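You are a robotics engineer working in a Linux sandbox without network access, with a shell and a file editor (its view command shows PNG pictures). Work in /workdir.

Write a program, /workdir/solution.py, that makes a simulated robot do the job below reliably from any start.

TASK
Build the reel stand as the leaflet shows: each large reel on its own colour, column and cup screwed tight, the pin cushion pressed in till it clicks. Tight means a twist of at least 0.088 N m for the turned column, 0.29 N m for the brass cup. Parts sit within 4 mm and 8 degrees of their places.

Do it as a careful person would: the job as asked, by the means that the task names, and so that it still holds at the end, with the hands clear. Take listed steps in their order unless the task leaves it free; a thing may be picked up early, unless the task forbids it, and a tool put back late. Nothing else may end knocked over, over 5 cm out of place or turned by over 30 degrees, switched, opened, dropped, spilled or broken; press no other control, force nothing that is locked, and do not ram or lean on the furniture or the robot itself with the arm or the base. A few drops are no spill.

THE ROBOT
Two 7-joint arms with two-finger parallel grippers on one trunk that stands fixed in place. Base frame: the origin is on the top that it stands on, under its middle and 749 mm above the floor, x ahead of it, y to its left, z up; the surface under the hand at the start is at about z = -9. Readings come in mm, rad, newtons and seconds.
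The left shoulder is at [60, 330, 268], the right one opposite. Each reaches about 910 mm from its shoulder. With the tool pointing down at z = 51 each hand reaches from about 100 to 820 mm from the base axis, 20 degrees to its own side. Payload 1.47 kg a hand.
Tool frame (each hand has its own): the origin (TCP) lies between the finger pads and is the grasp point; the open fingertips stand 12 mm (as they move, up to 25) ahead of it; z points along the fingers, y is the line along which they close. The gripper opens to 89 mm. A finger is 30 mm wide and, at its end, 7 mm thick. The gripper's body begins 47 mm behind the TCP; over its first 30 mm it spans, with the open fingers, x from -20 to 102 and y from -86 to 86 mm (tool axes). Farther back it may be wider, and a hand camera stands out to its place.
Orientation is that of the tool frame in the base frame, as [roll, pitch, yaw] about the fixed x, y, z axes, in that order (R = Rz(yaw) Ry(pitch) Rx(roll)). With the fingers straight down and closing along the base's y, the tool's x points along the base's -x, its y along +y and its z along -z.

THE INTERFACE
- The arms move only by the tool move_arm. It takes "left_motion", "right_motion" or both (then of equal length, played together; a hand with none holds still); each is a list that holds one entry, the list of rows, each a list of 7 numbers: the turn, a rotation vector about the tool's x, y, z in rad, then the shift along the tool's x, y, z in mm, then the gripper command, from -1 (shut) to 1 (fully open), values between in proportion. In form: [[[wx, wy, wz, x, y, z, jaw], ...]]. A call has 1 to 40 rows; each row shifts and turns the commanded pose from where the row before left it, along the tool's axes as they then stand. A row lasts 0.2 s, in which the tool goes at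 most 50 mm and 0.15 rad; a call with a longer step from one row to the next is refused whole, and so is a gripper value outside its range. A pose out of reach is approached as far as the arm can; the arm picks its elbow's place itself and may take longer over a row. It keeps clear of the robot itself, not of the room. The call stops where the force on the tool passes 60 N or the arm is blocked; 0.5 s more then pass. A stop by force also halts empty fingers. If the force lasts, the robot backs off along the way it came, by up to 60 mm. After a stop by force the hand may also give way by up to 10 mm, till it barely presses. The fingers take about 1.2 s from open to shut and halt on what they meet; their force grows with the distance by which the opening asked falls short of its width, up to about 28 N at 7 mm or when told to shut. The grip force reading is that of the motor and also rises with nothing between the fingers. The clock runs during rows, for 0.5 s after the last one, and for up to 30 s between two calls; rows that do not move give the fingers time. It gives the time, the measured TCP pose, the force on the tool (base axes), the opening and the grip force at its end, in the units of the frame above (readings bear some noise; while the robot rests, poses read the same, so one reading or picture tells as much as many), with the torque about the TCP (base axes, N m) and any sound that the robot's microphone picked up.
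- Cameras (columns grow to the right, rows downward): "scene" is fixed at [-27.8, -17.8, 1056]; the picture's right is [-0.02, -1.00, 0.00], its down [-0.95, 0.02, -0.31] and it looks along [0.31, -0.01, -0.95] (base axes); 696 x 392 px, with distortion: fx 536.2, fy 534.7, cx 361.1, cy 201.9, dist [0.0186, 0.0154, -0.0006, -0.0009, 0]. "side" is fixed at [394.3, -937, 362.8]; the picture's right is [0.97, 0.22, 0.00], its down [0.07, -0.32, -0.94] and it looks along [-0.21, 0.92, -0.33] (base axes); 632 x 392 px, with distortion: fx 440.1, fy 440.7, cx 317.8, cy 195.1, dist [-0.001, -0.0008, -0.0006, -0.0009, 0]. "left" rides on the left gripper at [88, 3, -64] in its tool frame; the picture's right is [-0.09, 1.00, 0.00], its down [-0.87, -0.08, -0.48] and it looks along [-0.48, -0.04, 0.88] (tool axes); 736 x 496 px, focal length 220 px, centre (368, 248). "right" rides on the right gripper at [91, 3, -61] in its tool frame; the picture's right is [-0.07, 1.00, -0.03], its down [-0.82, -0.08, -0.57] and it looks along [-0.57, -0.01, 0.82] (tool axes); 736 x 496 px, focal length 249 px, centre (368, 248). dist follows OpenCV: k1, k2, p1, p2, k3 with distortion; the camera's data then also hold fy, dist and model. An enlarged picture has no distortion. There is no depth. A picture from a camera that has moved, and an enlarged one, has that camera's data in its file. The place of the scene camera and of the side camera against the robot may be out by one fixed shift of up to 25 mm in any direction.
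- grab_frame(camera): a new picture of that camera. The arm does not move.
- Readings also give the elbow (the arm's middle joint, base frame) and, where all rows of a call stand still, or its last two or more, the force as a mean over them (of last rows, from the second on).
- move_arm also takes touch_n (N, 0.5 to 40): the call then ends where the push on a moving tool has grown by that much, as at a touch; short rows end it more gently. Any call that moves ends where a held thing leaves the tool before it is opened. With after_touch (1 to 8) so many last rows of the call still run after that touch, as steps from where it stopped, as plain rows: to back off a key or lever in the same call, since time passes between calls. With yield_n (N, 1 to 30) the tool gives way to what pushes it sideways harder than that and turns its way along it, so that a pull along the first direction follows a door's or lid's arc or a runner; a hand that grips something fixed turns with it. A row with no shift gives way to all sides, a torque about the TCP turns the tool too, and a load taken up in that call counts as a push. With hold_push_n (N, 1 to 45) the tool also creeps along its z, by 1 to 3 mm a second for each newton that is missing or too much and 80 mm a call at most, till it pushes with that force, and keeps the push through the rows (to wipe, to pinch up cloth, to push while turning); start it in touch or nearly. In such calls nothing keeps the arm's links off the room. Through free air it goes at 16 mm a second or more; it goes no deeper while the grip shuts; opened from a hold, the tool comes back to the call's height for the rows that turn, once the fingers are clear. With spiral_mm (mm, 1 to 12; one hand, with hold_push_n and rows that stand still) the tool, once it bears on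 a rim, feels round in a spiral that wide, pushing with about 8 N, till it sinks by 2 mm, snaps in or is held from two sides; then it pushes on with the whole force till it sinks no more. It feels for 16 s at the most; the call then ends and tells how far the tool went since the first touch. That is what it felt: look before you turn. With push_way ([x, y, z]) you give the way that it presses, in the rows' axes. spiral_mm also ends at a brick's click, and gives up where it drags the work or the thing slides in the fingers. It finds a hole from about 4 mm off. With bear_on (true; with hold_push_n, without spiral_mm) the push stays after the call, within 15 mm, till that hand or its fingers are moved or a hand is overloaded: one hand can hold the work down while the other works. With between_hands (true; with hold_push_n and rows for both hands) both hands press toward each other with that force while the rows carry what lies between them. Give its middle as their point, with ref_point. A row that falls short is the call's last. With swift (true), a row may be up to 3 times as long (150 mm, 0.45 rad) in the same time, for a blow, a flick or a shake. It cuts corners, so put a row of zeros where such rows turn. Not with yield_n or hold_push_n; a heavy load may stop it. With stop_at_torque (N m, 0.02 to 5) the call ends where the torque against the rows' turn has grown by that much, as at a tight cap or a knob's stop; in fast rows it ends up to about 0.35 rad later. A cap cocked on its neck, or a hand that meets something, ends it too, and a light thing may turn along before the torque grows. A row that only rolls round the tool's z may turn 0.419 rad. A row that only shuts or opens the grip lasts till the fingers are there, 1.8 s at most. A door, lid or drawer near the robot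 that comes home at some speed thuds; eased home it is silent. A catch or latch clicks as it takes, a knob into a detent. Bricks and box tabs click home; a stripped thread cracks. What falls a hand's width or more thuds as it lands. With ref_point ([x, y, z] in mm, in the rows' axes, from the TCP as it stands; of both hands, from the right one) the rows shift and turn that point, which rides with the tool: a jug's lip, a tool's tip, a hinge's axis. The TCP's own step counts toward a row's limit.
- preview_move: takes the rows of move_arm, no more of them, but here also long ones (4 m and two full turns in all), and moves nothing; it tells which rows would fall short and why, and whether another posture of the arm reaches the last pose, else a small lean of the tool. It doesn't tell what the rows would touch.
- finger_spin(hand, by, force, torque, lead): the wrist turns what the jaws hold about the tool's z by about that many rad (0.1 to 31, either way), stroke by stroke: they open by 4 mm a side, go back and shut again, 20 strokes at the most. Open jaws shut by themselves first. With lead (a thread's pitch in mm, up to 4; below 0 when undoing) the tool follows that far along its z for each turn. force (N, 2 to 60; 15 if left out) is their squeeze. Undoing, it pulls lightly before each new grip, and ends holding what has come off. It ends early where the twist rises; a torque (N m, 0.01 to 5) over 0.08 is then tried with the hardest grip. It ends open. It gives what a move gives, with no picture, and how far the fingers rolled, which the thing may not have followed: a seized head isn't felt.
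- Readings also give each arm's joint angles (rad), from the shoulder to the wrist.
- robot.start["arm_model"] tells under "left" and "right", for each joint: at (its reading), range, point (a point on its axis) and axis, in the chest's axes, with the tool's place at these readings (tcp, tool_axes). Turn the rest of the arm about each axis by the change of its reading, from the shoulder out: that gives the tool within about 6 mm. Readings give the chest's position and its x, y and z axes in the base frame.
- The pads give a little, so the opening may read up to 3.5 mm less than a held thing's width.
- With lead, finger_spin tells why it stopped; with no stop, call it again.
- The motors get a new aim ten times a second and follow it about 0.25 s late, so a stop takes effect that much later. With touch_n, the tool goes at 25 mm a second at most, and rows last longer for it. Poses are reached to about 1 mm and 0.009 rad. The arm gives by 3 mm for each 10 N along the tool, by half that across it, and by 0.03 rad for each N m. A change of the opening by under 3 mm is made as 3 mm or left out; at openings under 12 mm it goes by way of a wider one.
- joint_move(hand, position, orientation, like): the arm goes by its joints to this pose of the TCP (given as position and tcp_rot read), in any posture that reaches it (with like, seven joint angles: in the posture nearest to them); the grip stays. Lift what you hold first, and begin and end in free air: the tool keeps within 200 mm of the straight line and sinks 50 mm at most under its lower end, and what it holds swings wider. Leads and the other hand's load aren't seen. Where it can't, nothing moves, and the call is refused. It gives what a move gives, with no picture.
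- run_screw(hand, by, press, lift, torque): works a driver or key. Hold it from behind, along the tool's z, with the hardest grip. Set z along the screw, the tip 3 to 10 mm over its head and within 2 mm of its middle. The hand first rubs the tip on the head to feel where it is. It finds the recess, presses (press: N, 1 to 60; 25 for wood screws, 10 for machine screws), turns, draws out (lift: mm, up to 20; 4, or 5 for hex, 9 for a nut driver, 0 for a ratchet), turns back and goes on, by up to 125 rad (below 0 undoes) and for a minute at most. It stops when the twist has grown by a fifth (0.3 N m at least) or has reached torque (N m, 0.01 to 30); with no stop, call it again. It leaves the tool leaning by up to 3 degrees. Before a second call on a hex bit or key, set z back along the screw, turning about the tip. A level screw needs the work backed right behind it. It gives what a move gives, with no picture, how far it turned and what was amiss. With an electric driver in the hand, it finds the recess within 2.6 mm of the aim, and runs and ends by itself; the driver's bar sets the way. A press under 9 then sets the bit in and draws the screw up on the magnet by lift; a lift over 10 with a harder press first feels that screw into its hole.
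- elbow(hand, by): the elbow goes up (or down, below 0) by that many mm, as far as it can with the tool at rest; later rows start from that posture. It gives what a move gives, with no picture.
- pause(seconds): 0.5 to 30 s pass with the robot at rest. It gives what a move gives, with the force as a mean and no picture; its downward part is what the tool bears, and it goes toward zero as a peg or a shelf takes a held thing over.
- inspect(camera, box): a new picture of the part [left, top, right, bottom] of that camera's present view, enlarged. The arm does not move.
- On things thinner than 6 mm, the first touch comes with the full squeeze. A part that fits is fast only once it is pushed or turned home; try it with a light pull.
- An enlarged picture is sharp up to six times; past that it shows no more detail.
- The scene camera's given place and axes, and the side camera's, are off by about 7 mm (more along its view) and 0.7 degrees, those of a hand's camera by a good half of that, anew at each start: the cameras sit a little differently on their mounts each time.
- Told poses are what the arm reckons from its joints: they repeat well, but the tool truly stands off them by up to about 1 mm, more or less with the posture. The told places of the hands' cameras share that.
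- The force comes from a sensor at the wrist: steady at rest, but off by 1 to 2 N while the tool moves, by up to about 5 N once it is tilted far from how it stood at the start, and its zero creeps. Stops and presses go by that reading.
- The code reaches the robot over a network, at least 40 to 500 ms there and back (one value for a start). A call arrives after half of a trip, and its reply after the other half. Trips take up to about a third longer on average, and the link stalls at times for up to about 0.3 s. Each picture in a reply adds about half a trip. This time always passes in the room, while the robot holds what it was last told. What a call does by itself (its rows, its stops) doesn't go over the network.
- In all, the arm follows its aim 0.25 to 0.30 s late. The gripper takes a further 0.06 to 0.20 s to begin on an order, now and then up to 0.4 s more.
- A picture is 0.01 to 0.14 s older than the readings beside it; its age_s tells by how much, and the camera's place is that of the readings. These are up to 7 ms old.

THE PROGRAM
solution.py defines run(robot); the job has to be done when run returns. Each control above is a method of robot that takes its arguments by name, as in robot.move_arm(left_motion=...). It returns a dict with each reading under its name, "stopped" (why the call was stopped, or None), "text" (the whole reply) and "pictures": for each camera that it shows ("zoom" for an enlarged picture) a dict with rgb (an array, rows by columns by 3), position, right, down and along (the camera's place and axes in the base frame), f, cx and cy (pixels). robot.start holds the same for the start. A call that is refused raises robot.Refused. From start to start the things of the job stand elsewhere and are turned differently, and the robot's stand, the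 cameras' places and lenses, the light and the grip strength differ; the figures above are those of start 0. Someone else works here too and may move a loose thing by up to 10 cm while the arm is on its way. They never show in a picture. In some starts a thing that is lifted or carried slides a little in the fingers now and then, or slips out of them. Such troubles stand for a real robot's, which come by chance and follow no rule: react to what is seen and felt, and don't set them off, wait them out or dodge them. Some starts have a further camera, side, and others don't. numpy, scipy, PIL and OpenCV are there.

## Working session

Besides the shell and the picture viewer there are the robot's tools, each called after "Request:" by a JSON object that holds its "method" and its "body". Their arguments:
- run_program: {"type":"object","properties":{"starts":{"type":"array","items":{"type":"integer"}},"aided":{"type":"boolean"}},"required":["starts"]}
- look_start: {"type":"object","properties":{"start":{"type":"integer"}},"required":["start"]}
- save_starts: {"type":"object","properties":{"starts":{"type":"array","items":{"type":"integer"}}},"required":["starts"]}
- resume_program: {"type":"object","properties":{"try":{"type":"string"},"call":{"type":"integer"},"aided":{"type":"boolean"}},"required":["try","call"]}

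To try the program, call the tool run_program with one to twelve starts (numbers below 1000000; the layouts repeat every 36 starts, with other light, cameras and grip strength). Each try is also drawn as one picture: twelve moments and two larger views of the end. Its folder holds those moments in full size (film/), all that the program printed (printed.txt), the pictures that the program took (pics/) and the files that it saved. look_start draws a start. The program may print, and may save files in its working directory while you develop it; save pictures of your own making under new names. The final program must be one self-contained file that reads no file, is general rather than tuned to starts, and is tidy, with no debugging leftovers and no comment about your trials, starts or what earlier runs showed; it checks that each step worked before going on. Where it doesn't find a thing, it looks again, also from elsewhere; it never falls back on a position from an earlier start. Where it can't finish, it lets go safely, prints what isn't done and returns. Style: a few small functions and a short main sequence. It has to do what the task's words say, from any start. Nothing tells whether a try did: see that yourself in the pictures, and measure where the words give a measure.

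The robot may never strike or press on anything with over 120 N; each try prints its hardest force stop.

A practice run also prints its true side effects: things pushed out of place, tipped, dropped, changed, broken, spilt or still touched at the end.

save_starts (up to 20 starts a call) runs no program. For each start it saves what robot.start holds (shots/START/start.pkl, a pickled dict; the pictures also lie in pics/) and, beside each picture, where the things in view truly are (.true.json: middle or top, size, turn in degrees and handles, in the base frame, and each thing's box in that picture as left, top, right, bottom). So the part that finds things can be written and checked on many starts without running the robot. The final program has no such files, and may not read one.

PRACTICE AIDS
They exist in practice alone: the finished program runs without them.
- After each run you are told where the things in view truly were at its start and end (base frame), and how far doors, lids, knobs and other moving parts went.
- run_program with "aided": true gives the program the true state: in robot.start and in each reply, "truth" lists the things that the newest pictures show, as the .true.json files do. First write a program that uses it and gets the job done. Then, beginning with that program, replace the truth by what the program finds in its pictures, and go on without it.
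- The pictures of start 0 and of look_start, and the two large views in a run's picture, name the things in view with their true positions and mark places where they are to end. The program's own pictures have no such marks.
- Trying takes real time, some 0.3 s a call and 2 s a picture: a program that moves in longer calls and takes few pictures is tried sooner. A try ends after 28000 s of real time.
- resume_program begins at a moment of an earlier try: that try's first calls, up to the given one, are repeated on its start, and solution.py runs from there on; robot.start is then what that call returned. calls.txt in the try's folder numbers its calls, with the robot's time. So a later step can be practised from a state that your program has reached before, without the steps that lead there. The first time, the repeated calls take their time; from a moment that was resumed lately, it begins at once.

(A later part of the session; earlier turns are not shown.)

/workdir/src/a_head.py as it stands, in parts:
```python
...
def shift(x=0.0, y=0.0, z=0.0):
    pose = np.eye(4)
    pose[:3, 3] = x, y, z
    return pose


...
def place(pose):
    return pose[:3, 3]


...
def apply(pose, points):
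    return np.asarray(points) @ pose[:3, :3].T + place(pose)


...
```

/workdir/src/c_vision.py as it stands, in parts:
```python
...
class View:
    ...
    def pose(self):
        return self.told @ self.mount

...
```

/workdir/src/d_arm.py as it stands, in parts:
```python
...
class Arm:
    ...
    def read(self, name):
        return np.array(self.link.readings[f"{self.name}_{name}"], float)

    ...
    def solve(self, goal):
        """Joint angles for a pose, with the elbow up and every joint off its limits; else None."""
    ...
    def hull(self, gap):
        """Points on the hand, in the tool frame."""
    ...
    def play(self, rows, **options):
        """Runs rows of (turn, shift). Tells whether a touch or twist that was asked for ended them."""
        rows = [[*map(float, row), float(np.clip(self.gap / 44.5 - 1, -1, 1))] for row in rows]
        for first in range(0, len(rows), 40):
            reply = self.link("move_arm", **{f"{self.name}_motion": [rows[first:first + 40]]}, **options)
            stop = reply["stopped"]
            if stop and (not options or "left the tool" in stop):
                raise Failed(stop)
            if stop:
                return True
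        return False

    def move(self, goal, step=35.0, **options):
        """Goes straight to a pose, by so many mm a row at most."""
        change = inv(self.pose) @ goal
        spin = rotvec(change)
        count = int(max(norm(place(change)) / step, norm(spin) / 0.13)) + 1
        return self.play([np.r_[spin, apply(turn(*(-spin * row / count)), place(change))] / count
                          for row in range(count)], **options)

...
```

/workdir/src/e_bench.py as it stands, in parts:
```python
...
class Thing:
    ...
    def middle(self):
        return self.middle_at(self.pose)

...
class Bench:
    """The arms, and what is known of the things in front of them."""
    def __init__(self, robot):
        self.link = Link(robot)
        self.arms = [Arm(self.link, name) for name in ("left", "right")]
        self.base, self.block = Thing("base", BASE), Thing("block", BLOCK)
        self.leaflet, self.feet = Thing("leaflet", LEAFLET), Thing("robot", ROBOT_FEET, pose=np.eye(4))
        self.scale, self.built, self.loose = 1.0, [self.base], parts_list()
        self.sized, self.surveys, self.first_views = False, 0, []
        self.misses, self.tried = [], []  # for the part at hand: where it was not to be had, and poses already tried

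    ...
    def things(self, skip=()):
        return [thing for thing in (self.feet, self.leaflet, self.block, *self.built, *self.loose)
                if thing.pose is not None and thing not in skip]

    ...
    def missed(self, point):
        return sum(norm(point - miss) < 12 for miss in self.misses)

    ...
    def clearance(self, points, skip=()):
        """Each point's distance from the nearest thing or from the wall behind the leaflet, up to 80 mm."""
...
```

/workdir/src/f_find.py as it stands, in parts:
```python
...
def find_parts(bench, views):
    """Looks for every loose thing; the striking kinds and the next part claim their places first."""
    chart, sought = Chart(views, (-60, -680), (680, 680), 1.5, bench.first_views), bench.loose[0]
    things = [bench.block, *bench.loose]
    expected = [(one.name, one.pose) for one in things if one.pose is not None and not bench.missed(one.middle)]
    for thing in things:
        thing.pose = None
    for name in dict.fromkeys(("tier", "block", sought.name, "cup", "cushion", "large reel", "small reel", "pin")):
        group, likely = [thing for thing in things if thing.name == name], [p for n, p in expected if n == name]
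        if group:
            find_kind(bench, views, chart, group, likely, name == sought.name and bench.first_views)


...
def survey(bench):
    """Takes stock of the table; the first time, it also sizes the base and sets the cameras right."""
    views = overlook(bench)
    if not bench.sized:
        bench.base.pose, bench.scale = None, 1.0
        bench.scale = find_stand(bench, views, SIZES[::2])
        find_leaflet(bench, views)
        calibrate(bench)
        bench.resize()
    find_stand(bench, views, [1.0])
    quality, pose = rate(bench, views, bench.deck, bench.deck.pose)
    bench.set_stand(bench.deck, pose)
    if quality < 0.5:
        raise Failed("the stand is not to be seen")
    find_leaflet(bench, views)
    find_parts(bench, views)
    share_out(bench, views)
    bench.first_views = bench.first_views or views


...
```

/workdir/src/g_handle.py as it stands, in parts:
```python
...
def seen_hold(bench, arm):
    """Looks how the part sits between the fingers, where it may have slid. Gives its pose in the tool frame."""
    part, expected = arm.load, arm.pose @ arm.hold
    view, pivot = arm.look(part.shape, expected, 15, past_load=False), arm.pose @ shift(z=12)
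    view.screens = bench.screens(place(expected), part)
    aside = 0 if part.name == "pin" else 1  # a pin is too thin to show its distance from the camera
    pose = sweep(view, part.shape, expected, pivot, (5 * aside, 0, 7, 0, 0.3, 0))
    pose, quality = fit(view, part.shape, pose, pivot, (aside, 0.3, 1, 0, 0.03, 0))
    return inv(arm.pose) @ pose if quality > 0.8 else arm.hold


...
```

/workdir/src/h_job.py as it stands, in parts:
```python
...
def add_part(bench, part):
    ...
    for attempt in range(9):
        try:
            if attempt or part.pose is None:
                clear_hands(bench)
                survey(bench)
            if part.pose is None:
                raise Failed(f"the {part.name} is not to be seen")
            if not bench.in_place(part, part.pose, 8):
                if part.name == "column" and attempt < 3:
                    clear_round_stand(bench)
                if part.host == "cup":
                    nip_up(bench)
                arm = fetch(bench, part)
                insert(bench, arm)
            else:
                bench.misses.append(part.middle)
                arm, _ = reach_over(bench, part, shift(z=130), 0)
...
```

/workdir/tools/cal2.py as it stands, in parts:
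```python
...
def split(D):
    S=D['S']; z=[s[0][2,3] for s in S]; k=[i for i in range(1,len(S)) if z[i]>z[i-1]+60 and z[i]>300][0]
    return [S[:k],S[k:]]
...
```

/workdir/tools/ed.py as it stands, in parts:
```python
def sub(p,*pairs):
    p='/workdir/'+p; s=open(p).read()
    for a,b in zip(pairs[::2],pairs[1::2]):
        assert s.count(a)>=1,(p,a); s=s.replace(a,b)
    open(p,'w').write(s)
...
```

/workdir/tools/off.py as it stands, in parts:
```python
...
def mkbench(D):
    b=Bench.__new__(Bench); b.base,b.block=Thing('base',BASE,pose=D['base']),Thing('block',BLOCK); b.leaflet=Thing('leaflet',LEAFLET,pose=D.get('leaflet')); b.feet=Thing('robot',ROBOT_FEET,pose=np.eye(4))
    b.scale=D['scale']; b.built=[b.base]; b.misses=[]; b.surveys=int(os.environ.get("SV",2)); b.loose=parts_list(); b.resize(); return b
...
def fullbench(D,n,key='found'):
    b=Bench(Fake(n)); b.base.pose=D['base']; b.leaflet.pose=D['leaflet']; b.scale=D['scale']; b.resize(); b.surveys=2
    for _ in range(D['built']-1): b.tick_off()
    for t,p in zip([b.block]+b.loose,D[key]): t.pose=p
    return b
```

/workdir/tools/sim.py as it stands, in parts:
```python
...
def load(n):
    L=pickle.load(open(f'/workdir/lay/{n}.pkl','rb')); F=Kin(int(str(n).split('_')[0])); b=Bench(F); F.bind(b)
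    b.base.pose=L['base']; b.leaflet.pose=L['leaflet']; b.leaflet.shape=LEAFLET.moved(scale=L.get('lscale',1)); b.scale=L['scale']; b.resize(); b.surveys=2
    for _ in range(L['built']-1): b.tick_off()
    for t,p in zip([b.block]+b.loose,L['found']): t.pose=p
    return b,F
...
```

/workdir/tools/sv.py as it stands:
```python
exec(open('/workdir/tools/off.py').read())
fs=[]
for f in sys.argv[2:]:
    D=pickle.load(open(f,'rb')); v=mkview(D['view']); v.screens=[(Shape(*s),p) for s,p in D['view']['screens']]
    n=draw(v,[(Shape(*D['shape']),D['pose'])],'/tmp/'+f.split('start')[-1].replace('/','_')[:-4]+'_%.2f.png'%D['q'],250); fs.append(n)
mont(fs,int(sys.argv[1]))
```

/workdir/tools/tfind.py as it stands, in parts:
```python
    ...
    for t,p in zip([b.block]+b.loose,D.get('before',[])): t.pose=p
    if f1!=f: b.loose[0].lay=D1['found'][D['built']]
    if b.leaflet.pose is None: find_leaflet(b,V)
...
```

View /workdir/runs/052_start328/film.png

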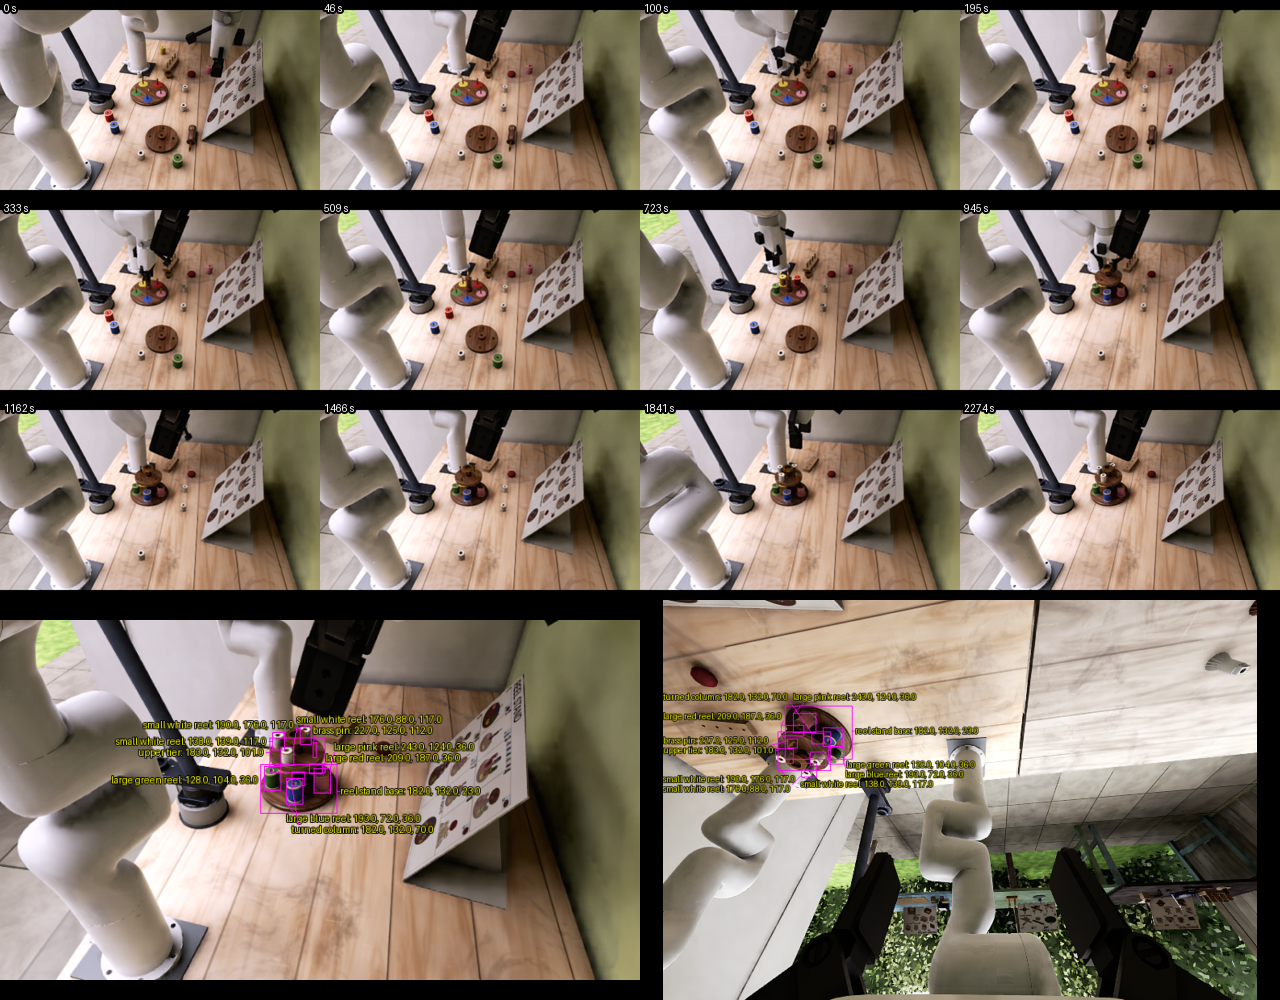

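```bash
cd /workdir; L=runs/052_start328/log.txt; awk '/PART large/{exit} 1' $L | grep -v "^[0-9]* \{5,\}.*[0-9] *$" | cut -c1-330 | sed 's/  */ /g'; echo; awk '$1>=732 && $1<=747' $L | sed 's/  */ /g'| cut -c1-200; echo;  awk '$1>=913' $L | grep -v "^[0-9]* \{5,\}.*[0-9] *$" | grep -v "done clear" | cut -c1-150 | sed 's/  */ /g'
```

```text
4 PART column t 2.6 cpu 0
16 done clear_hands
113 calibrated s 182.2 [182. 132.8 -5.8 0. 0. 64.2] mount [-2.3 1.2 -2.5 -0.2 0.2 -0. ] [-0.8 -1.4 -0.7 0.4 -0.4 -0.2] res [ 4.5 12. ] views 13.0
113 hues [2. 2.3 0.8 0.9 2.1] next [4.1 4.6 5.9 7.6 3.9]
113 survey base [183. 131. 64.3] block [233 396 4]; colum [418 -96 9]T89; large [ 73 -71 16]; large [153 516 16]; large [ 387 -205 16]; large [ 121 -123 16]; large [447 375 16]; tier [ 308 -116 8]; cup [243 282 9]; pin [223 342 22]; pin [228 378 22]; pin [235 414 22]; pin [242 450 22]; small [ 94 250 9];
123 hover the small reel left [ 99.3 241. 30.4] tilt 0.45 rank 0 cost 15.0 of 6 (-0.45,)
124 locate small reel l q 0.93 at [ 93.2 250.7 -5.8] moved [-0.7 0.5] 2.3
126 l p [99.4, 240.1, 93.4] j7 -0.187 F [0.7, -0.5, -0.1] Tz 0.03 o 34.8 g 0.0 the arm was blocked (arm near the robot
126 FAILED in take the fingers were held up on their way q 0.93
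134 done clear_hands
164 hues [1.7 2.7 0.8 0.9 1.9] next [4. 4.3 5.9 7.5 3.9]
164 survey base [182.9 130.8 64.2] block [232 396 4]; colum [418 -96 9]T89; large [ 72 -71 16]; large [152 516 16]; large [ 388 -205 16]; large [ 121 -123 16]; large [447 375 16]; tier [ 308 -116 8]; cup [243 282 9]; pin [223 342 22]; pin [228 378 22]; pin [235 414 22]; pin [241 450 22]; small [345 188 9];
168 hover the column right [417.3 -78.5 24.9] tilt 0.00 rank 0 cost 21.3 of 6 (-1.5707963267948966,)
169 locate column r q 0.94 at [414.6 -39.3 9.4] moved [-0.9 0.6] 0.6
173 took 25.3 of 24.9 off [-0.5 0.1 -0.4]
184 took 29.9 of 30.4 off [0.2 0.3 0.3]
187 done hand_over
193 hover the column's place left [182.9 130.8 94.6] tilt 0.00 rank 0 cost 0.6 of 19 ()
193 hold column x [ 1. -0.1 -0. ]
194 locate base l q 0.88 at [182.5 132.6 -5.8] moved [-0.4 1.8] 0.0
197 l p [182.2, 132.1, 110.9] j7 0.236 F [0.3, -0.3, 0.4] Tz 0.0 o 29.9 g 27.9 touch
199 LOW column q 0.93 foot [-2.3 -0.6 2.2] tilt [-0. -0.8 -0. ] 
201 HOLD column q 0.92 foot [-1.9 -0.5 2.1] tilt [-0. -1.6 0. ] 
201 hold column x [ 1. -0.1 0. ]
202 locate base l q 0.87 at [182.6 132.2 -5.8] moved [ 0.1 -0.4] -0.0
205 l p [182.4, 131.7, 110.5] j7 0.25 F [0.2, 0.1, -0.1] Tz 0.0 o 29.9 g 27.9 touch
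206 l p [183.4, 132.4, 100.2] j7 0.367 F [0.6, -0.3, 0.6] Tz 0.0 o 29.9 g 28.4 SPIRAL [0.8, 1.3, -10.1] it sank and bears again, or is held fro
208 inserted [2.1 0.2 3.4]
212 hover the column left [182.6 132.2 98.6] tilt 0.00 rank 0 cost 2.1 of 2 ()
213 locate base l q 0.89 at [182.8 132.6 -5.8] moved [0.2 0.4] 0.1
219 took 29.9 of 30.4 off [-0.4 -0.3 -0.5]
242 stroke twist 0.05
248 took 29.9 of 30.4 off [-0.1 -0.5 -0.3]
268 stroke twist 0.05
274 took 29.9 of 30.4 off [-0.3 -0.3 -0.2]
294 stroke twist 0.05
300 took 29.9 of 30.4 off [-0.5 -0.5 -0.6]
304 stroke twist 0.33
306 done screw
307 locate base l q 0.86 at [182.7 131.9 -5.8] moved [-0.1 -0.7] 0.0
308 seated column q 0.90 [0.7 0.2 1.1 8.1] 

732 locate tier l q 0.92 at [184.1 130.8 85.3] moved [ 1.1 -0.3] -0.0
735 l p [226.1, 110.1, 147.5] j7 2.721 F [0.6, -0.4, 0.5] Tz 0.0 o 6.8 g 28.0 touch
736 l p [226.1, 110.1, 147.1] j7 2.724 F [2.0, 2.7, 6.9] Tz -0.02 o 6.8 g 27.1 
737 LOW pin q 0.66 foot [-9.4 -0.2 -4. ] tilt [ -0. -15.3 -0. ] 
739 HOLD pin q 0.82 foot [ 3.9 -0.5 -4.4] tilt [-0. 6.5 -0. ] 
739 hold pin x [-0.8 0.6 -0.1]
740 locate tier l q 0.92 at [184.1 130.7 85.3] moved [-0. -0.1] -0.2
743 l p [224.8, 111.1, 148.0] j7 2.786 F [0.1, -0.2, 0.7] Tz 0.0 o 6.8 g 27.8 touch
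744 l p [225.1, 110.0, 147.7] j7 2.911 F [1.4, 0.8, 7.9] Tz -0.01 o 6.8 g 27.8 SPIRAL [0.1, -0.8, -0.2] 
745 LOW pin q 0.84 foot [ 5.9 -0.3 1.5] tilt [-0. 11.9 -0. ] 
747 HOLD pin q 0.89 foot [-2. 0. 3.7] tilt [-0. -3.6 0. ] 
747 FAILED in insert the pin does not go home q 0.89

913 seated small reel q 0.97 [-0. 0.1 0.1 -0.7] 
913 PART small reel t 1501.9 cpu 392
917 hover the small reel left [360.4 60. 32.9] tilt 0.00 rank 0 cost 1.5 of 511 (0,)
918 locate small reel l q 0.84 at [360.6 60.3 -5.8] moved [0.2 0.3] -6.0
922 took 25.3 of 25.3 off [ 0.2 -0.1 -0.5]
927 hover the small reel's place left [141.9 147.2 139.7] tilt 0.01 rank 0 cost 1.7 of 6 ()
927 hold small reel x [ 1. -0.2 0. ]
928 locate tier l q 0.93 at [183.6 132.6 85.3] moved [0.2 1.3] 0.4
931 l p [142.1, 147.5, 139.9] j7 0.215 F [0.5, -0.6, 0.6] Tz -0.01 o 25.3 g 27.4 touch
933 inserted [ 0.1 -0.6 0.2]
934 locate tier l q 0.93 at [183.2 132. 85.3] moved [-0.4 -0.6] 0.0
935 seated small reel q 0.92 [ 0.3 0.9 -0.6 12.1] 
935 PART small reel t 1538.4 cpu 399
941 hover the small reel right [ 258.8 -209.3 32.9] tilt 0.00 rank 0 cost 2.2 of 525 (0,)
942 locate small reel r q 0.90 at [ 258.6 -208.7 -5.8] moved [-0.2 0.6] -3.6
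946 took 25.3 of 25.3 off [-0.1 0.3 0.5]
951 hover the small reel's place right [167.4 90.2 138.7] tilt 0.01 rank 0 cost 1.9 of 5 ()
951 hold small reel x [0.4 0.9 0. ]
952 locate tier r q 0.93 at [182.5 132.8 85.3] moved [-0.7 0.8] -0.4
955 r p [166.4, 91.8, 139.5] j7 0.124 F [-0.3, -0.2, 1.0] Tz 0.0 o 25.3 g 28.2 touch
957 inserted [-0. 0.7 0.8]
958 locate tier r q 0.93 at [182.6 132.7 85.3] moved [ 0.1 -0.1] 0.3
959 seated small reel q 0.86 [ 0.5 1. 0.8 -13.1] 
959 PART small reel t 1583.7 cpu 405
997 survey base [183.1 130.6 69.6] block [231 396 4]; small [ 94 250 9]; cushi [360 317 9] cpu 451
997 FAILED in hover no hand can get at the small reel q 0.37
997 FAILED in hover no hand can get at the small reel q 0.37
1034 survey base [183.3 130.7 69.5] block [231 396 4]; small [ 485 -495 7]T89; cushi [360 317 9] cpu 501
1034 FAILED in hover no hand can get at the small reel q 0.31
1034 FAILED in glide the hand has no clear way right [ 482.6 -467.3 96.1] [ 0.1 -0.6 -0.8]
1034 FAILED in hover no hand can get at the small reel q 0.31
1070 survey base [183.5 130.7 69.7] block [231 397 4]; small [ 94 250 9]; cushi [359 317 9] cpu 550
1070 done make_room
1070 FAILED in hover no hand can get at the small reel q 0.36
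1070 FAILED in hover no hand can get at the small reel q 0.36
1106 survey base [183.4 130.7 69.6] block [231 396 4]; small [ 94 250 9]; cushi [360 317 9] cpu 601
1106 done make_room
1106 FAILED in hover no hand can get at the small reel q 0.29
1106 FAILED in hover no hand can get at the small reel q 0.29
1144 survey base [183.6 131.2 69.4] block [231 397 4]; small [220 132 116]; cushi [359 317 9] cpu 651
1152 hover the small reel left [233. 125. 135.7] tilt 0.30 rank 0 cost 20.0 of 6 (-0.3,)
1153 locate small reel l q 0.61 at [229.9 124.4 100.5] moved [ 9.9 -7.9] 4.3
1158 FAILED in take the fingers did not get hold q 0.61
1194 survey base [183.6 130.6 80.8] block [231 396 4]; small [232 128 116]; cushi [359 317 9] cpu 703
1198 hover the small reel right [227.5 123.5 230.5] tilt 0.00 rank 0 cost 6.3 of 2 ()
1199 locate tier r q 0.87 at [182. 132.7 85.3] moved [-1.6 2.1] -0.1
1200 locate tier r q 0.88 at [182.1 132.8 85.3] moved [0.1 0.1] -0.1
1201 FAILED in check_seated the small reel is not seen in its place q 0.28
1240 survey base [183.6 130.8 80.9] block [231 396 4]; small [213 188 28]; cushi [359 317 9] cpu 753
1240 FAILED in hover no hand can get at the small reel q 0.19
1240 FAILED in hover no hand can get at the small reel q 0.19
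1275 survey base [183.5 131. 81.1] block [231 397 4]; small [ 459 -490 9]; cushi [360 317 9] cpu 806
1278 hover the small reel right [ 459.4 -470. 24.1] tilt 0.60 rank 0 cost 20.0 of 1 (-0.6,)
1279 FAILED in locate the small reel is not where it was seen q 0.25
1318 survey base [183.5 130.5 81.1] block [231 396 4]; small [194 66 28]; cushi [359 317 9] cpu 856
1318 FAILED in hover no hand can get at the small reel q 0.00
1318 FAILED in hover no hand can get at the small reel q 0.00
1318 FAILED in add_part the small reel could not be fitted q 0.00
1318 FAILED in add_part the small reel could not be fitted q 0.00
```

```bash
cd /workdir; sed -n '120,128p' runs/052_start328/calls.txt | cut -c1-260; grep -l "arm near the robot" runs/*/log.txt | tr '\n' ' '; grep -h -B2 "arm near the robot" runs/0[3-5]*/log.txt | cut -c1-150 | sed 's/  */ /g' | tail -30; for d in runs/*_start{4,40,76,112,148,184,220,256}; do [ -f $d/log.txt ] && { echo $d; grep -m1 -A3 "hover the small reel " $d/log.txt | cut -c1-140; }; done; cat tools/why.py; cat dev/re302.py
```

```text
120 195.0 s joint_move
121 197.1 s joint_move
122 200.4 s move_arm
123 200.5 s preview_move
124 200.6 s inspect
125 202.7 s move_arm
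126 203.9 s move_arm
127 205.2 s move_arm
128 206.0 s move_arm
runs/052_start328/log.txt 123 hover the small reel left [ 99.3 241. 30.4] tilt 0.45 rank 0 cost 15.0 of 6 (-0.45,)
124 locate small reel l q 0.93 at [ 93.2 250.7 -5.8] moved [-0.7 0.5] 2.3
126 l p [99.4, 240.1, 93.4] j7 -0.187 F [0.7, -0.5, -0.1] Tz 0.03 o 34.8 g 0.0 the arm was blocked (arm near the robot
runs/020_start148
runs/024_start148
runs/027_start184
659   hover the small reel left [344.8 188.5  33.5] tilt 0.00 rank 0 cost 1.7 of 311 (0,)
660    locate small reel l q 0.88 at [344.5 189.6  -5.3] moved [-0.3  1.1] -4.1
664    took 24.3 of 25.5 off [ 0.6 -0.7 -0.3]
668   hover the small reel's place left [204.4 164.7 141. ] tilt 0.00 rank 0 cost 1.3 of 6 ()
runs/028_start184
runs/033_start184
runs/035_start184
118   hover the small reel left [100.6 235.6  27.7] tilt 0.45 rank 0 cost 16.7 of 5 (-0.45,)
119    locate small reel l q 0.91 at [ 93.  250.1  -5.2] moved [ 1.3 -0.9] -0.2
123    took 25.3 of 25.5 off [ 0.3  0.2 -0. ]
128   hover a free spot left [197.5 -22.4  27.6] tilt 0.45 rank 0 cost -98.5 of 55 ()
exec(open('/workdir/tools/sim.py').read())
n=sys.argv[1]; b,F=load(n); xy=np.array(eval(sys.argv[2]))
part=min((t for t in b.loose if t.pose is not None),key=lambda t:norm(t.middle[:2]-xy))
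while b.loose[0] is not part and not os.environ.get('EARLY'): b.tick_off()
for arm in b.arms:
  rows=[]
  level=0 if part.pose[2,2]>.99 else bearing(part.pose[2])
  for lean,past in product(LEANS,(10,0,-8)):
    t,w=grasp(part,lean,past)
    for sp in around(24):
        tool=part.pose@turn(z=level+sp)@t; hand=apply(tool,arm.hull(w+10))
        if hand[:,2].min()<b.table+.3 or tool[2,2]>-.5: continue
        if b.clearance(hand,[part]).min()<-6: continue
        rooms={(x.name,*x.middle[:2].round()):b.clearance(hand,[y for y in b.things() if y is not x]) for x in b.things([part])}
        k=min(rooms,key=lambda k:rooms[k].min()); j=arm.solve(tool); r=arm.solve(HOVER@tool)
        if j is not None and r is not None:
            o=b.other(arm); pk=o.limbs(o.rest); L=np.vstack([arm.limbs(r),arm.limbs(j)]); ap=min(cdist(L,pk).min()-115,cdist(hand,pk).min()-55); lc=b.clearance(L[-6:-1],[part]).min()-45
            rows.append((min(ap,rooms[k].min(),lc),'%s lean %.2f/%d spin %.0f room %.1f %s at %s apart %.0f limb %.0f ext %.0f j %s e %.1f'%(arm.name,lean,past,np.degrees(sp),rooms[k].min(),k[0],arm.hull(w+10)[rooms[k].argmin()].round(),ap,lc,abs(L[:,1]).max()+55,r[:4],effort(b,arm,tool,w+10,part))))
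  for r in sorted(rows,reverse=True)[:4]: print(n,r[1])

def run(robot):
    b = _S['bench'] = Bench(robot); D = pickle.load(open('/workdir/runs/043_start302/sv1.pkl', 'rb'))
    b.base.pose = D['base']; b.leaflet.pose = D['leaflet']; b.scale = D['scale']; b.resize(); b.surveys = 1
    b.arms[0].mount[:] = D['views'][0]['mount']; b.arms[1].mount[:] = D['views'][-1]['mount']
    for t, p in zip([b.block] + b.loose, D['found']): t.pose = p
    for _ in range(7): b.tick_off()
    cup = b.loose[0]; cup.pose = b.seat(cup); arm = b.arms[1]
    arm.grip(55); arm.move(HOVER @ arm.pose, 12)
    check_seated(b, screw(b, cup, *TWISTS['cup']), cup)
```

```bash
cd /workdir; cat > dev/re328.py <<'E'

def run(robot):
    b = _S['bench'] = Bench(robot); arm = b.arms[0]
    print(arm.read('joint angles'), arm.read('elbow'), place(arm.pose), arm.pose[:3, :3].round(2).tolist())
    goal = shift(z=-70) @ arm.pose; start = arm.pose
    for opt in (dict(touch_n=5), dict(touch_n=5), {}):
        try: arm.move(shift(z=25) @ goal, 5, **opt)
        except Failed as e: print('failed', e)
        print(b.link.told[-1][:300].split('\n')[0], b.link.readings['stopped'], arm.read('joint angles').tolist(), arm.read('elbow'), place(arm.pose))
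        b.link('grab_frame', camera='scene')
E
tools/mk dev/hooks.py dev/re328.py
```

```text
1569 /workdir/solution.py
```

Request:
{"method": "resume_program", "body": {"try": "052_start328", "call": 125}}

```text
start 328: the program ran to its end; ended at 208 s after 8 calls; force stops 0; side effects: none; picture: runs/053_start328/film.png
truly, at the start (base frame, mm): reel stand base middle [182.0, 133.0, 23.0], turned 154.0 degrees; large red reel middle [72.0, -71.0, 18.0], turned 32.0 degrees; large yellow reel middle [151.0, 518.0, 18.0], turned 35.0 degrees; large green reel middle [386.0, -205.0, 18.0], turned 32.0 degrees; large blue reel middle [120.0, -123.0, 18.0], turned 95.0 degrees; large pink reel middle [446.0, 376.0, 18.0], turned 145.0 degrees; upper tier middle [308.0, -117.0, 9.0], turned -82.0 degrees; brass pin middle [241.0, 451.0, 23.0], turned 50.0 degrees; small white reel middle [345.0, 190.0, 10.0], turned -152.0 degrees; brass pin middle [235.0, 415.0, 23.0], turned 82.0 degrees; small white reel middle [92.0, 251.0, 10.0], turned -77.0 degrees; brass pin middle [228.0, 379.0, 23.0], turned -73.0 degrees; small white reel middle [360.0, 61.0, 10.0], turned 10.0 degrees; brass pin middle [222.0, 343.0, 23.0], turned -156.0 degrees; small white reel middle [258.0, -209.0, 10.0], turned -100.0 degrees; turned column middle [417.0, -96.0, 10.0], turned -87.0 degrees
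truly, at the end (base frame, mm): reel stand base middle [182.0, 133.0, 23.0], turned 154.0 degrees; large red reel middle [72.0, -71.0, 18.0], turned 32.0 degrees; large yellow reel middle [151.0, 518.0, 18.0], turned 35.0 degrees; large green reel middle [386.0, -205.0, 18.0], turned 32.0 degrees; large blue reel middle [120.0, -123.0, 18.0], turned 95.0 degrees; large pink reel middle [446.0, 376.0, 18.0], turned 145.0 degrees; upper tier middle [308.0, -117.0, 9.0], turned -82.0 degrees; brass pin middle [241.0, 451.0, 23.0], turned 50.0 degrees; small white reel middle [345.0, 190.0, 10.0], turned -152.0 degrees; brass pin middle [235.0, 415.0, 23.0], turned 82.0 degrees; small white reel middle [92.0, 251.0, 10.0], turned -77.0 degrees; brass pin middle [228.0, 379.0, 23.0], turned -73.0 degrees; small white reel middle [360.0, 61.0, 10.0], turned 10.0 degrees; brass pin middle [222.0, 343.0, 23.0], turned -156.0 degrees; small white reel middle [258.0, -209.0, 10.0], turned -100.0 degrees; turned column middle [417.0, -96.0, 10.0], turned -87.0 degrees
[ 0.8 -0.9  0.4  3.1  0.3  1.4 -0.2] [-92.8 453.9 491. ] [ 99.4 240.  100.7] [[0.45, -0.86, -0.22], [-0.78, -0.5, 0.37], [-0.43, 0.01, -0.9]]
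time: 204.9 stopped in row 6 (left hand): the arm was blocked (arm near the robot's body); the commanded pose is now the measured one [0.785, -0.81, 0.407, 3.089, 0.288, 1.297, -0.183] [-81.1 442.  505. ] [ 99.  240.5  80.3]
time: 206.8 None [0.785, -0.702, 0.436, 3.124, 0.318, 1.152, -0.182] [-64.1 422.  522.9] [ 99.1 240.   55.8]
time: 207.8 None [0.785, -0.703, 0.435, 3.124, 0.318, 1.154, -0.182] [-64.1 423.  522. ] [ 99.1 239.9  55.9]
```

```bash
cd /workdir; python3 - <<'E'
exec(open('/workdir/tools/ed.py').read())
sub('src/d_arm.py','''            if stop and (not options or "left the tool" in stop):''','''            if stop and (not options or "left the tool" in stop or "near the robot" in stop):''')
sub('src/e_bench.py','''        self.sized, self.surveys, self.first_views = False, 0, []
''','''        self.sized, self.surveys, self.first_views, self.first_found = False, 0, [], []
''')
sub('src/f_find.py','''    expected = [(one.name, one.pose) for one in things if one.pose is not None and not bench.missed(one.middle)]
''','''    expected = [(one.name, one.pose) for one in things if one.pose is not None and not bench.missed(one.middle)]
    expected += [(one.name, one.pose) for one in bench.first_found if bench.missed(one.middle)]
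''','''    bench.first_views = bench.first_views or views
''','''    if not bench.first_views:
        bench.first_views, bench.first_found = views, [replace(thing) for thing in bench.things()]
''')
sub('src/g_handle.py','if quality > 0.8 else arm.hold','if quality > max(0.8, part.proof + 0.12) else arm.hold')
sub('tools/tfind.py',"    if f1!=f: b.loose[0].lay","    b.first_found=[replace(t,pose=p) for t,p in zip([b.block]+mkbench(D).loose,D1['found']) if p is not None and f1!=f]\n    if f1!=f: b.loose[0].lay")
E
tools/mk; tools/tf runs/052_start328/sv{1,2,3,5,6}.pkl; cat > /tmp/opt.py <<'E'
exec(open('/workdir/tools/off.py').read())
np.set_printoptions(precision=2,suppress=True,linewidth=200)
D=pickle.load(open('/workdir/runs/052_start328/sv1.pkl','rb')); b=fullbench(D,328)
part=min(b.loose,key=lambda t:norm(t.middle[:2]-[92,251]))
for arm in b.arms:
    for kind in (side_grasps,odd_grasps):
        for c,a,tool,w,lean in sorted(kind(b,arm,part),key=lambda o:o[0])[:8]:
            if c<np.inf:
                hand=apply(tool,arm.hull(w+10))
                print(a.name,'%.1f'%c,lean,place(tool),tool[:3,2],'feet %.1f'%b.clearance(hand,[t for t in b.things() if t is not b.feet]).min(),'rest %.1f'%b.clearance(hand,[part,b.feet]).min(),a.solve(tool))
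E
python3 /tmp/opt.py
```

```text
1470 /workdir/solution.py
052 328/sv1 21s tier 85 > 17 | block 81 > 54 | colum 79 > 37 | cup 85 > 57 | cushi 87 > 42 | large 77 73 68 65 64 > 30 | small 75 73 69 62 > 49 | pin 85 85 78 > 75
052 328/sv2 61s tier 96 > 17 | block 91 > 25 | colum 90e(417,-95,9)T89 > 32u(244,392,29)T89 | cup 94 > 39 | cushi 95 > 41 | large 87 85 75 74 74 > 28 | small 82 77 72 65 > 30 | pin 95 95 94 > 89
052 328/sv3 53s tier 96 > 20 | block 90 > 24 | large 89e(446,374,16) 83e(387,-204,16) 75e(121,-123,16) 75e(152,516,16) 68u(145,-34,16) > 34u(492,-497,11)T89 | cup 94 > 48 | cushi 96 > 34 | small 83 77 74 48 > 32 | pin 95 95 94 > 90
052 328/sv6 38s block 64 > 28 | small 80e(345,188,9) 76e(360,59,9) 72e(258,-209,9) 64e(93,250,9) > 37u(461,-500,9) | cushi 96 > 37
left 15.0 -0.45 [ 99.25 240.97  30.44] [-0.22  0.38 -0.9 ] feet 3.0 rest 15.8 [ 0.11 -1.49  1.51  3.03  1.17  1.8  -0.86]
left 15.7 -0.6 [100.83 238.21  28.6 ] [-0.28  0.49 -0.83] feet 4.1 rest 4.8 [ 0.1  -0.52  1.21  2.98  0.57  1.12 -0.4 ]
left 16.8 -0.45 [102.84 234.72  26.96] [-0.22  0.38 -0.9 ] feet 6.5 rest 20.3 [ 0.1  -1.16  1.43  3.03  1.06  1.5  -0.75]
left 17.7 -0.45 [106.55 237.54  26.96] [-0.31  0.31 -0.9 ] feet 4.5 rest 17.9 [-0.04 -1.18  1.42  3.03  1.09  1.55 -0.65]
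left 18.0 None [ 93.95 231.82  28.62] [ 0.    0.56 -0.83] feet 2.6 rest 4.8 [ 0.41 -0.53  1.23  2.99  0.48  1.06 -0.53]
right 20.2 -0.45 [ 93.9  232.35  26.96] [ 0.    0.43 -0.9 ] feet 4.0 rest 12.9 [ 0.6   0.75  0.85  2.1  -1.49  0.36 -2.14]
right 20.4 -0.45 [106.55 237.54  26.96] [-0.31  0.31 -0.9 ] feet 4.5 rest 14.9 [ 0.64  0.72  0.77  2.08 -0.25  0.3   2.23]Traceback (most recent call last):
  File "/workdir/tools/tfind.py", line 24, in <module>
    D=pickle.load(open(f,'rb')); V=[mkview(d) for d in D['views']]; b=mkbench(D); out=[]; R=[]; t0=time.time()
                  ~~~~^^^^^^^^
FileNotFoundError: [Errno 2] No such file or directory: 'runs/052_start328/sv5.pkl'
```

```bash
cd /workdir; sed -i 's/part.name == "column" and attempt < 3/part.name == "column" and attempt < 4/' src/h_job.py; awk '/PART tier/{p=1} p' runs/052_start324/log.txt | cut -c1-170 | sed 's/  */ /g'; echo;  grep -B12 -A14 "no hand can get at the small reel's place" runs/052_start330/log.txt | cut -c1-170 | sed 's/  */ /g'; python3 tools/sv.py 2 runs/052_start324/*check_seated_bad.pkl
```

```text
410 PART tier t 731.3 cpu 165
436 hover the tier right [ 200.5 -155.2 34.7] tilt 0.00 rank 0 cost 1.5 of 520 (0,)
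437 locate tier r q 0.96 at [ 200.8 -155.1 -8.6] moved [0.3 0.1] -0.0
441 took 30.0 of 30.0 off [-0.1 -0.5 0.1]
446 hover the tier's place right [267.7 66.8 131.1] tilt 0.01 rank 0 cost 1.2 of 4 ()
446 hold tier x [1. 0.3 0. ]
447 locate base r q 0.78 at [267.2 67.2 -8.6] moved [-0.5 0.6] -0.0
450 r p [266.9, 67.4, 131.2] j7 0.892 F [-0.5, 0.3, -1.1] Tz 0.0 o 30.0 g 27.5 touch
452 inserted [ 0.1 -0.2 0.1]
453 locate base r q 0.57 at [265.9 70.9 -8.6] moved [-1.4 3.6] -3.7
454 FAILED in check_seated the tier is not seen in its place q 0.74
461 done clear_hands
492 survey base [267.3 66.9 167.2] block [338 295 2]; tier [267 67 103]; cup [ 403 -461 7]; pin [308 245 20]; pin [328 278 20]; pin [348 311 20]; pin [367 344 
495 hover the tier right [267.3 66.9 217.9] tilt 0.00 rank 0 cost 5.6 of 2 ()
496 locate base r q 0.67 at [267.4 66.8 -8.6] moved [ 0.1 -0.1] 0.0
497 locate base r q 0.70 at [267.4 66.8 -8.6] moved [ 0.1 -0.1] 0.1

940 FAILED in glide the arm would fall short right [123.7 221.8 102.5] [-0.1 0.1 -1. ]
943 ['right hand would fall short: row 1 (row 1: the arm would meet the other arm; short by 5.0 mm and 0.017 rad; no clear posture reaches the last pose fro']
943 FAILED in glide the arm would fall short right [123.4 221.6 102.5] [-0.1 0.1 -1. ]
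947 hover the small reel right [124.3 222. 32.5] tilt 0.15 rank 2 cost 7.6 of 172 (-0.15,)
948 locate small reel r q 0.96 at [126.3 220.3 -6.8] moved [ 1.9 -0.4] 6.5
952 took 24.8 of 25.6 off [-0.2 0. -0.3]
953 FAILED in glide the hand has no clear way right [317.5 -21.5 210.4] [ 0. -0.1 -1. ]
953 FAILED in glide the hand has no clear way right [316.8 -18.7 210.4] [-0. 0.1 -1. ]
953 FAILED in glide the hand has no clear way right [317. -21.6 210.4] [-0. -0.1 -1. ]
953 FAILED in glide the hand has no clear way right [317.9 -21.4 210.4] [ 0.1 -0.1 -1. ]
953 FAILED in glide the hand has no clear way right [317.2 -18.7 210.4] [ 0. 0.1 -1. ]
953 FAILED in glide the hand has no clear way right [316.4 -18.9 210.4] [-0.1 0.1 -1. ]
953 FAILED in hover no hand can get at the small reel's place q 0.96
953 FAILED in insert no hand can get at the small reel's place q 0.96
959 hover a free spot right [321.8 180.9 32.9] tilt 0.15 rank 0 cost -98.2 of 68 ()
960 r p [322.5, 181.1, 33.8] j7 -0.387 F [1.6, 1.2, 1.7] Tz -0.08 o 24.8 g 28.0 touch
962 done set_down
967 done clear_hands
999 survey base [ 303.9 23.2 -164.9] block [338 401 3]; small [321 181 9]; small [ 449 -334 9]; small [452 354 9]; cushi [457 93 9] cpu 423
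1006 hover the small reel left [320.8 181.1 32.1] tilt 0.00 rank 0 cost 1.8 of 478 (0,)
1007 locate small reel l q 0.96 at [321. 181.5 -6.8] moved [0.2 0.4] 0.3
1011 took 24.8 of 25.6 off [-0.8 -0.1 0.7]
1016 hover the small reel's place left [315.4 -19.5 138.9] tilt 0.01 rank 0 cost 1.8 of 7 ()
1016 hold small reel x [ 0.1 -1. 0. ]
1017 locate tier l q 0.89 at [304.4 23.4 85.4] moved [0.5 0.2] 0.7
1020 l p [317.3, -20.0, 139.0] j7 -0.522 F [0.3, -0.3, 1.3] Tz 0.04 o 24.4 g 28.4 touch
1022 inserted [ 0.9 -0.9 0.1]
1023 locate tier l q 0.87 at [304.6 23.9 85.4] moved [0.2 0.5] -1.1
```

View /tmp/m1.png

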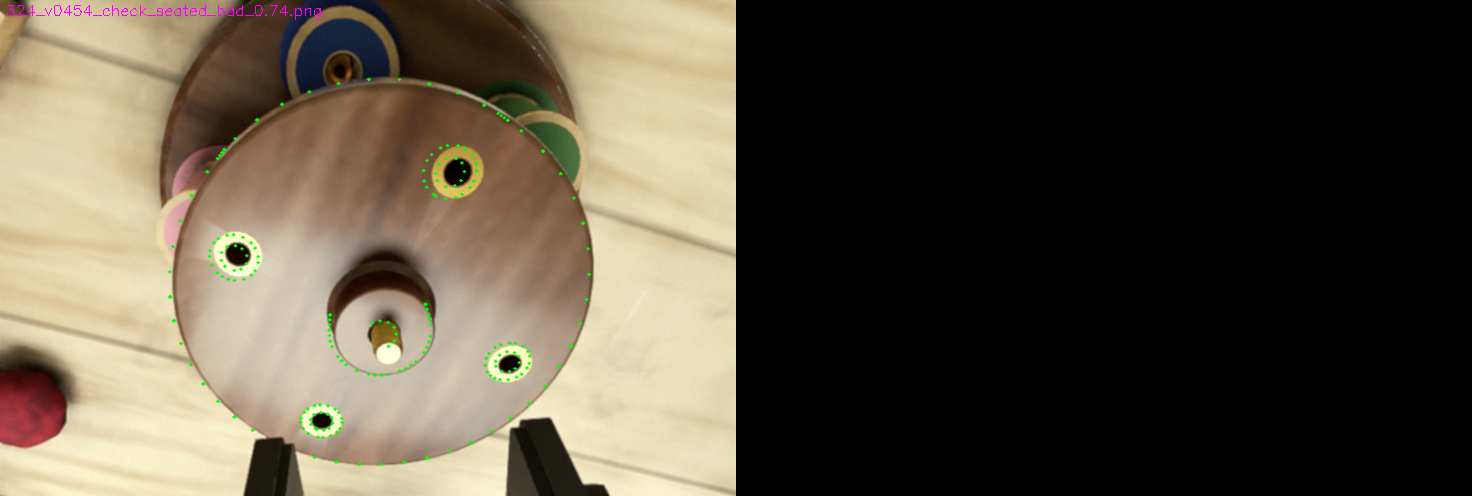

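```bash
cd /workdir; python3 tools/sv.py 2 runs/052_start324/v0453_locate.pkl runs/052_start324/v0497_locate.pkl; grep -h -A1 "inserted" runs/052_*/log.txt | grep -c locate; for s in 324 325 326 327 328 329 330 331; do awk '/PART tier/{p=1} /PART pin/{p=0} p' runs/052_start$s/log.txt | grep "locate base" | sed 's/  */ /g; s/at \[[^]]*\]//; s/locate base//' | tr '\n' ';'; echo; done
```

```text
103
447  r q 0.78  moved [-0.5 0.6] -0.0;453  r q 0.57  moved [-1.4 3.6] -3.7;496  r q 0.67  moved [ 0.1 -0.1] 0.0;497  r q 0.70  moved [ 0.1 -0.1] 0.1;
425  l q 0.78  moved [ 0.1 -1.8] 0.1;433  l q 0.79  moved [-0.4 0.4] -0.0;439  l q 0.70  moved [0.6 0. ] 0.0;462  l q 0.80  moved [-0.5 -0.1] -0.3;
447  l q 0.80  moved [0.3 0.7] -0.0;455  l q 0.81  moved [-0.1 -0.2] -0.0;462  l q 0.74  moved [ 0. -0.1] 0.0;486  l q 0.78  moved [ 0. -0.6] -0.4;
400  r q 0.82  moved [-0.1 -0.5] 0.1;406  r q 0.76  moved [0. 0.1] -0.1;434  l q 0.79  moved [-0.5 0.6] 0.8;
500  l q 0.81  moved [-0.5 0.1] 0.1;508  l q 0.85  moved [ 0.1 -0. ] -0.1;515  l q 0.81  moved [-0. -0.1] 0.0;538  l q 0.84  moved [0.8 0.2] -0.9;
440  l q 0.78  moved [0.2 0.2] 0.0;446  l q 0.77  moved [-0.1 -0. ] -0.0;469  l q 0.80  moved [-0.3 0.6] -0.2;
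591  l q 0.82  moved [1.1 0.3] 0.0;597  l q 0.78  moved [ 0. -0.] -0.0;621  l q 0.74  moved [-0.1 -0.2] -0.1;
425  r q 0.83  moved [ 1.2 -0.8] -0.1;431  r q 0.78  moved [-0.1 -0.1] -0.1;455  r q 0.74  moved [-0.9 0. ] 0.4;
```

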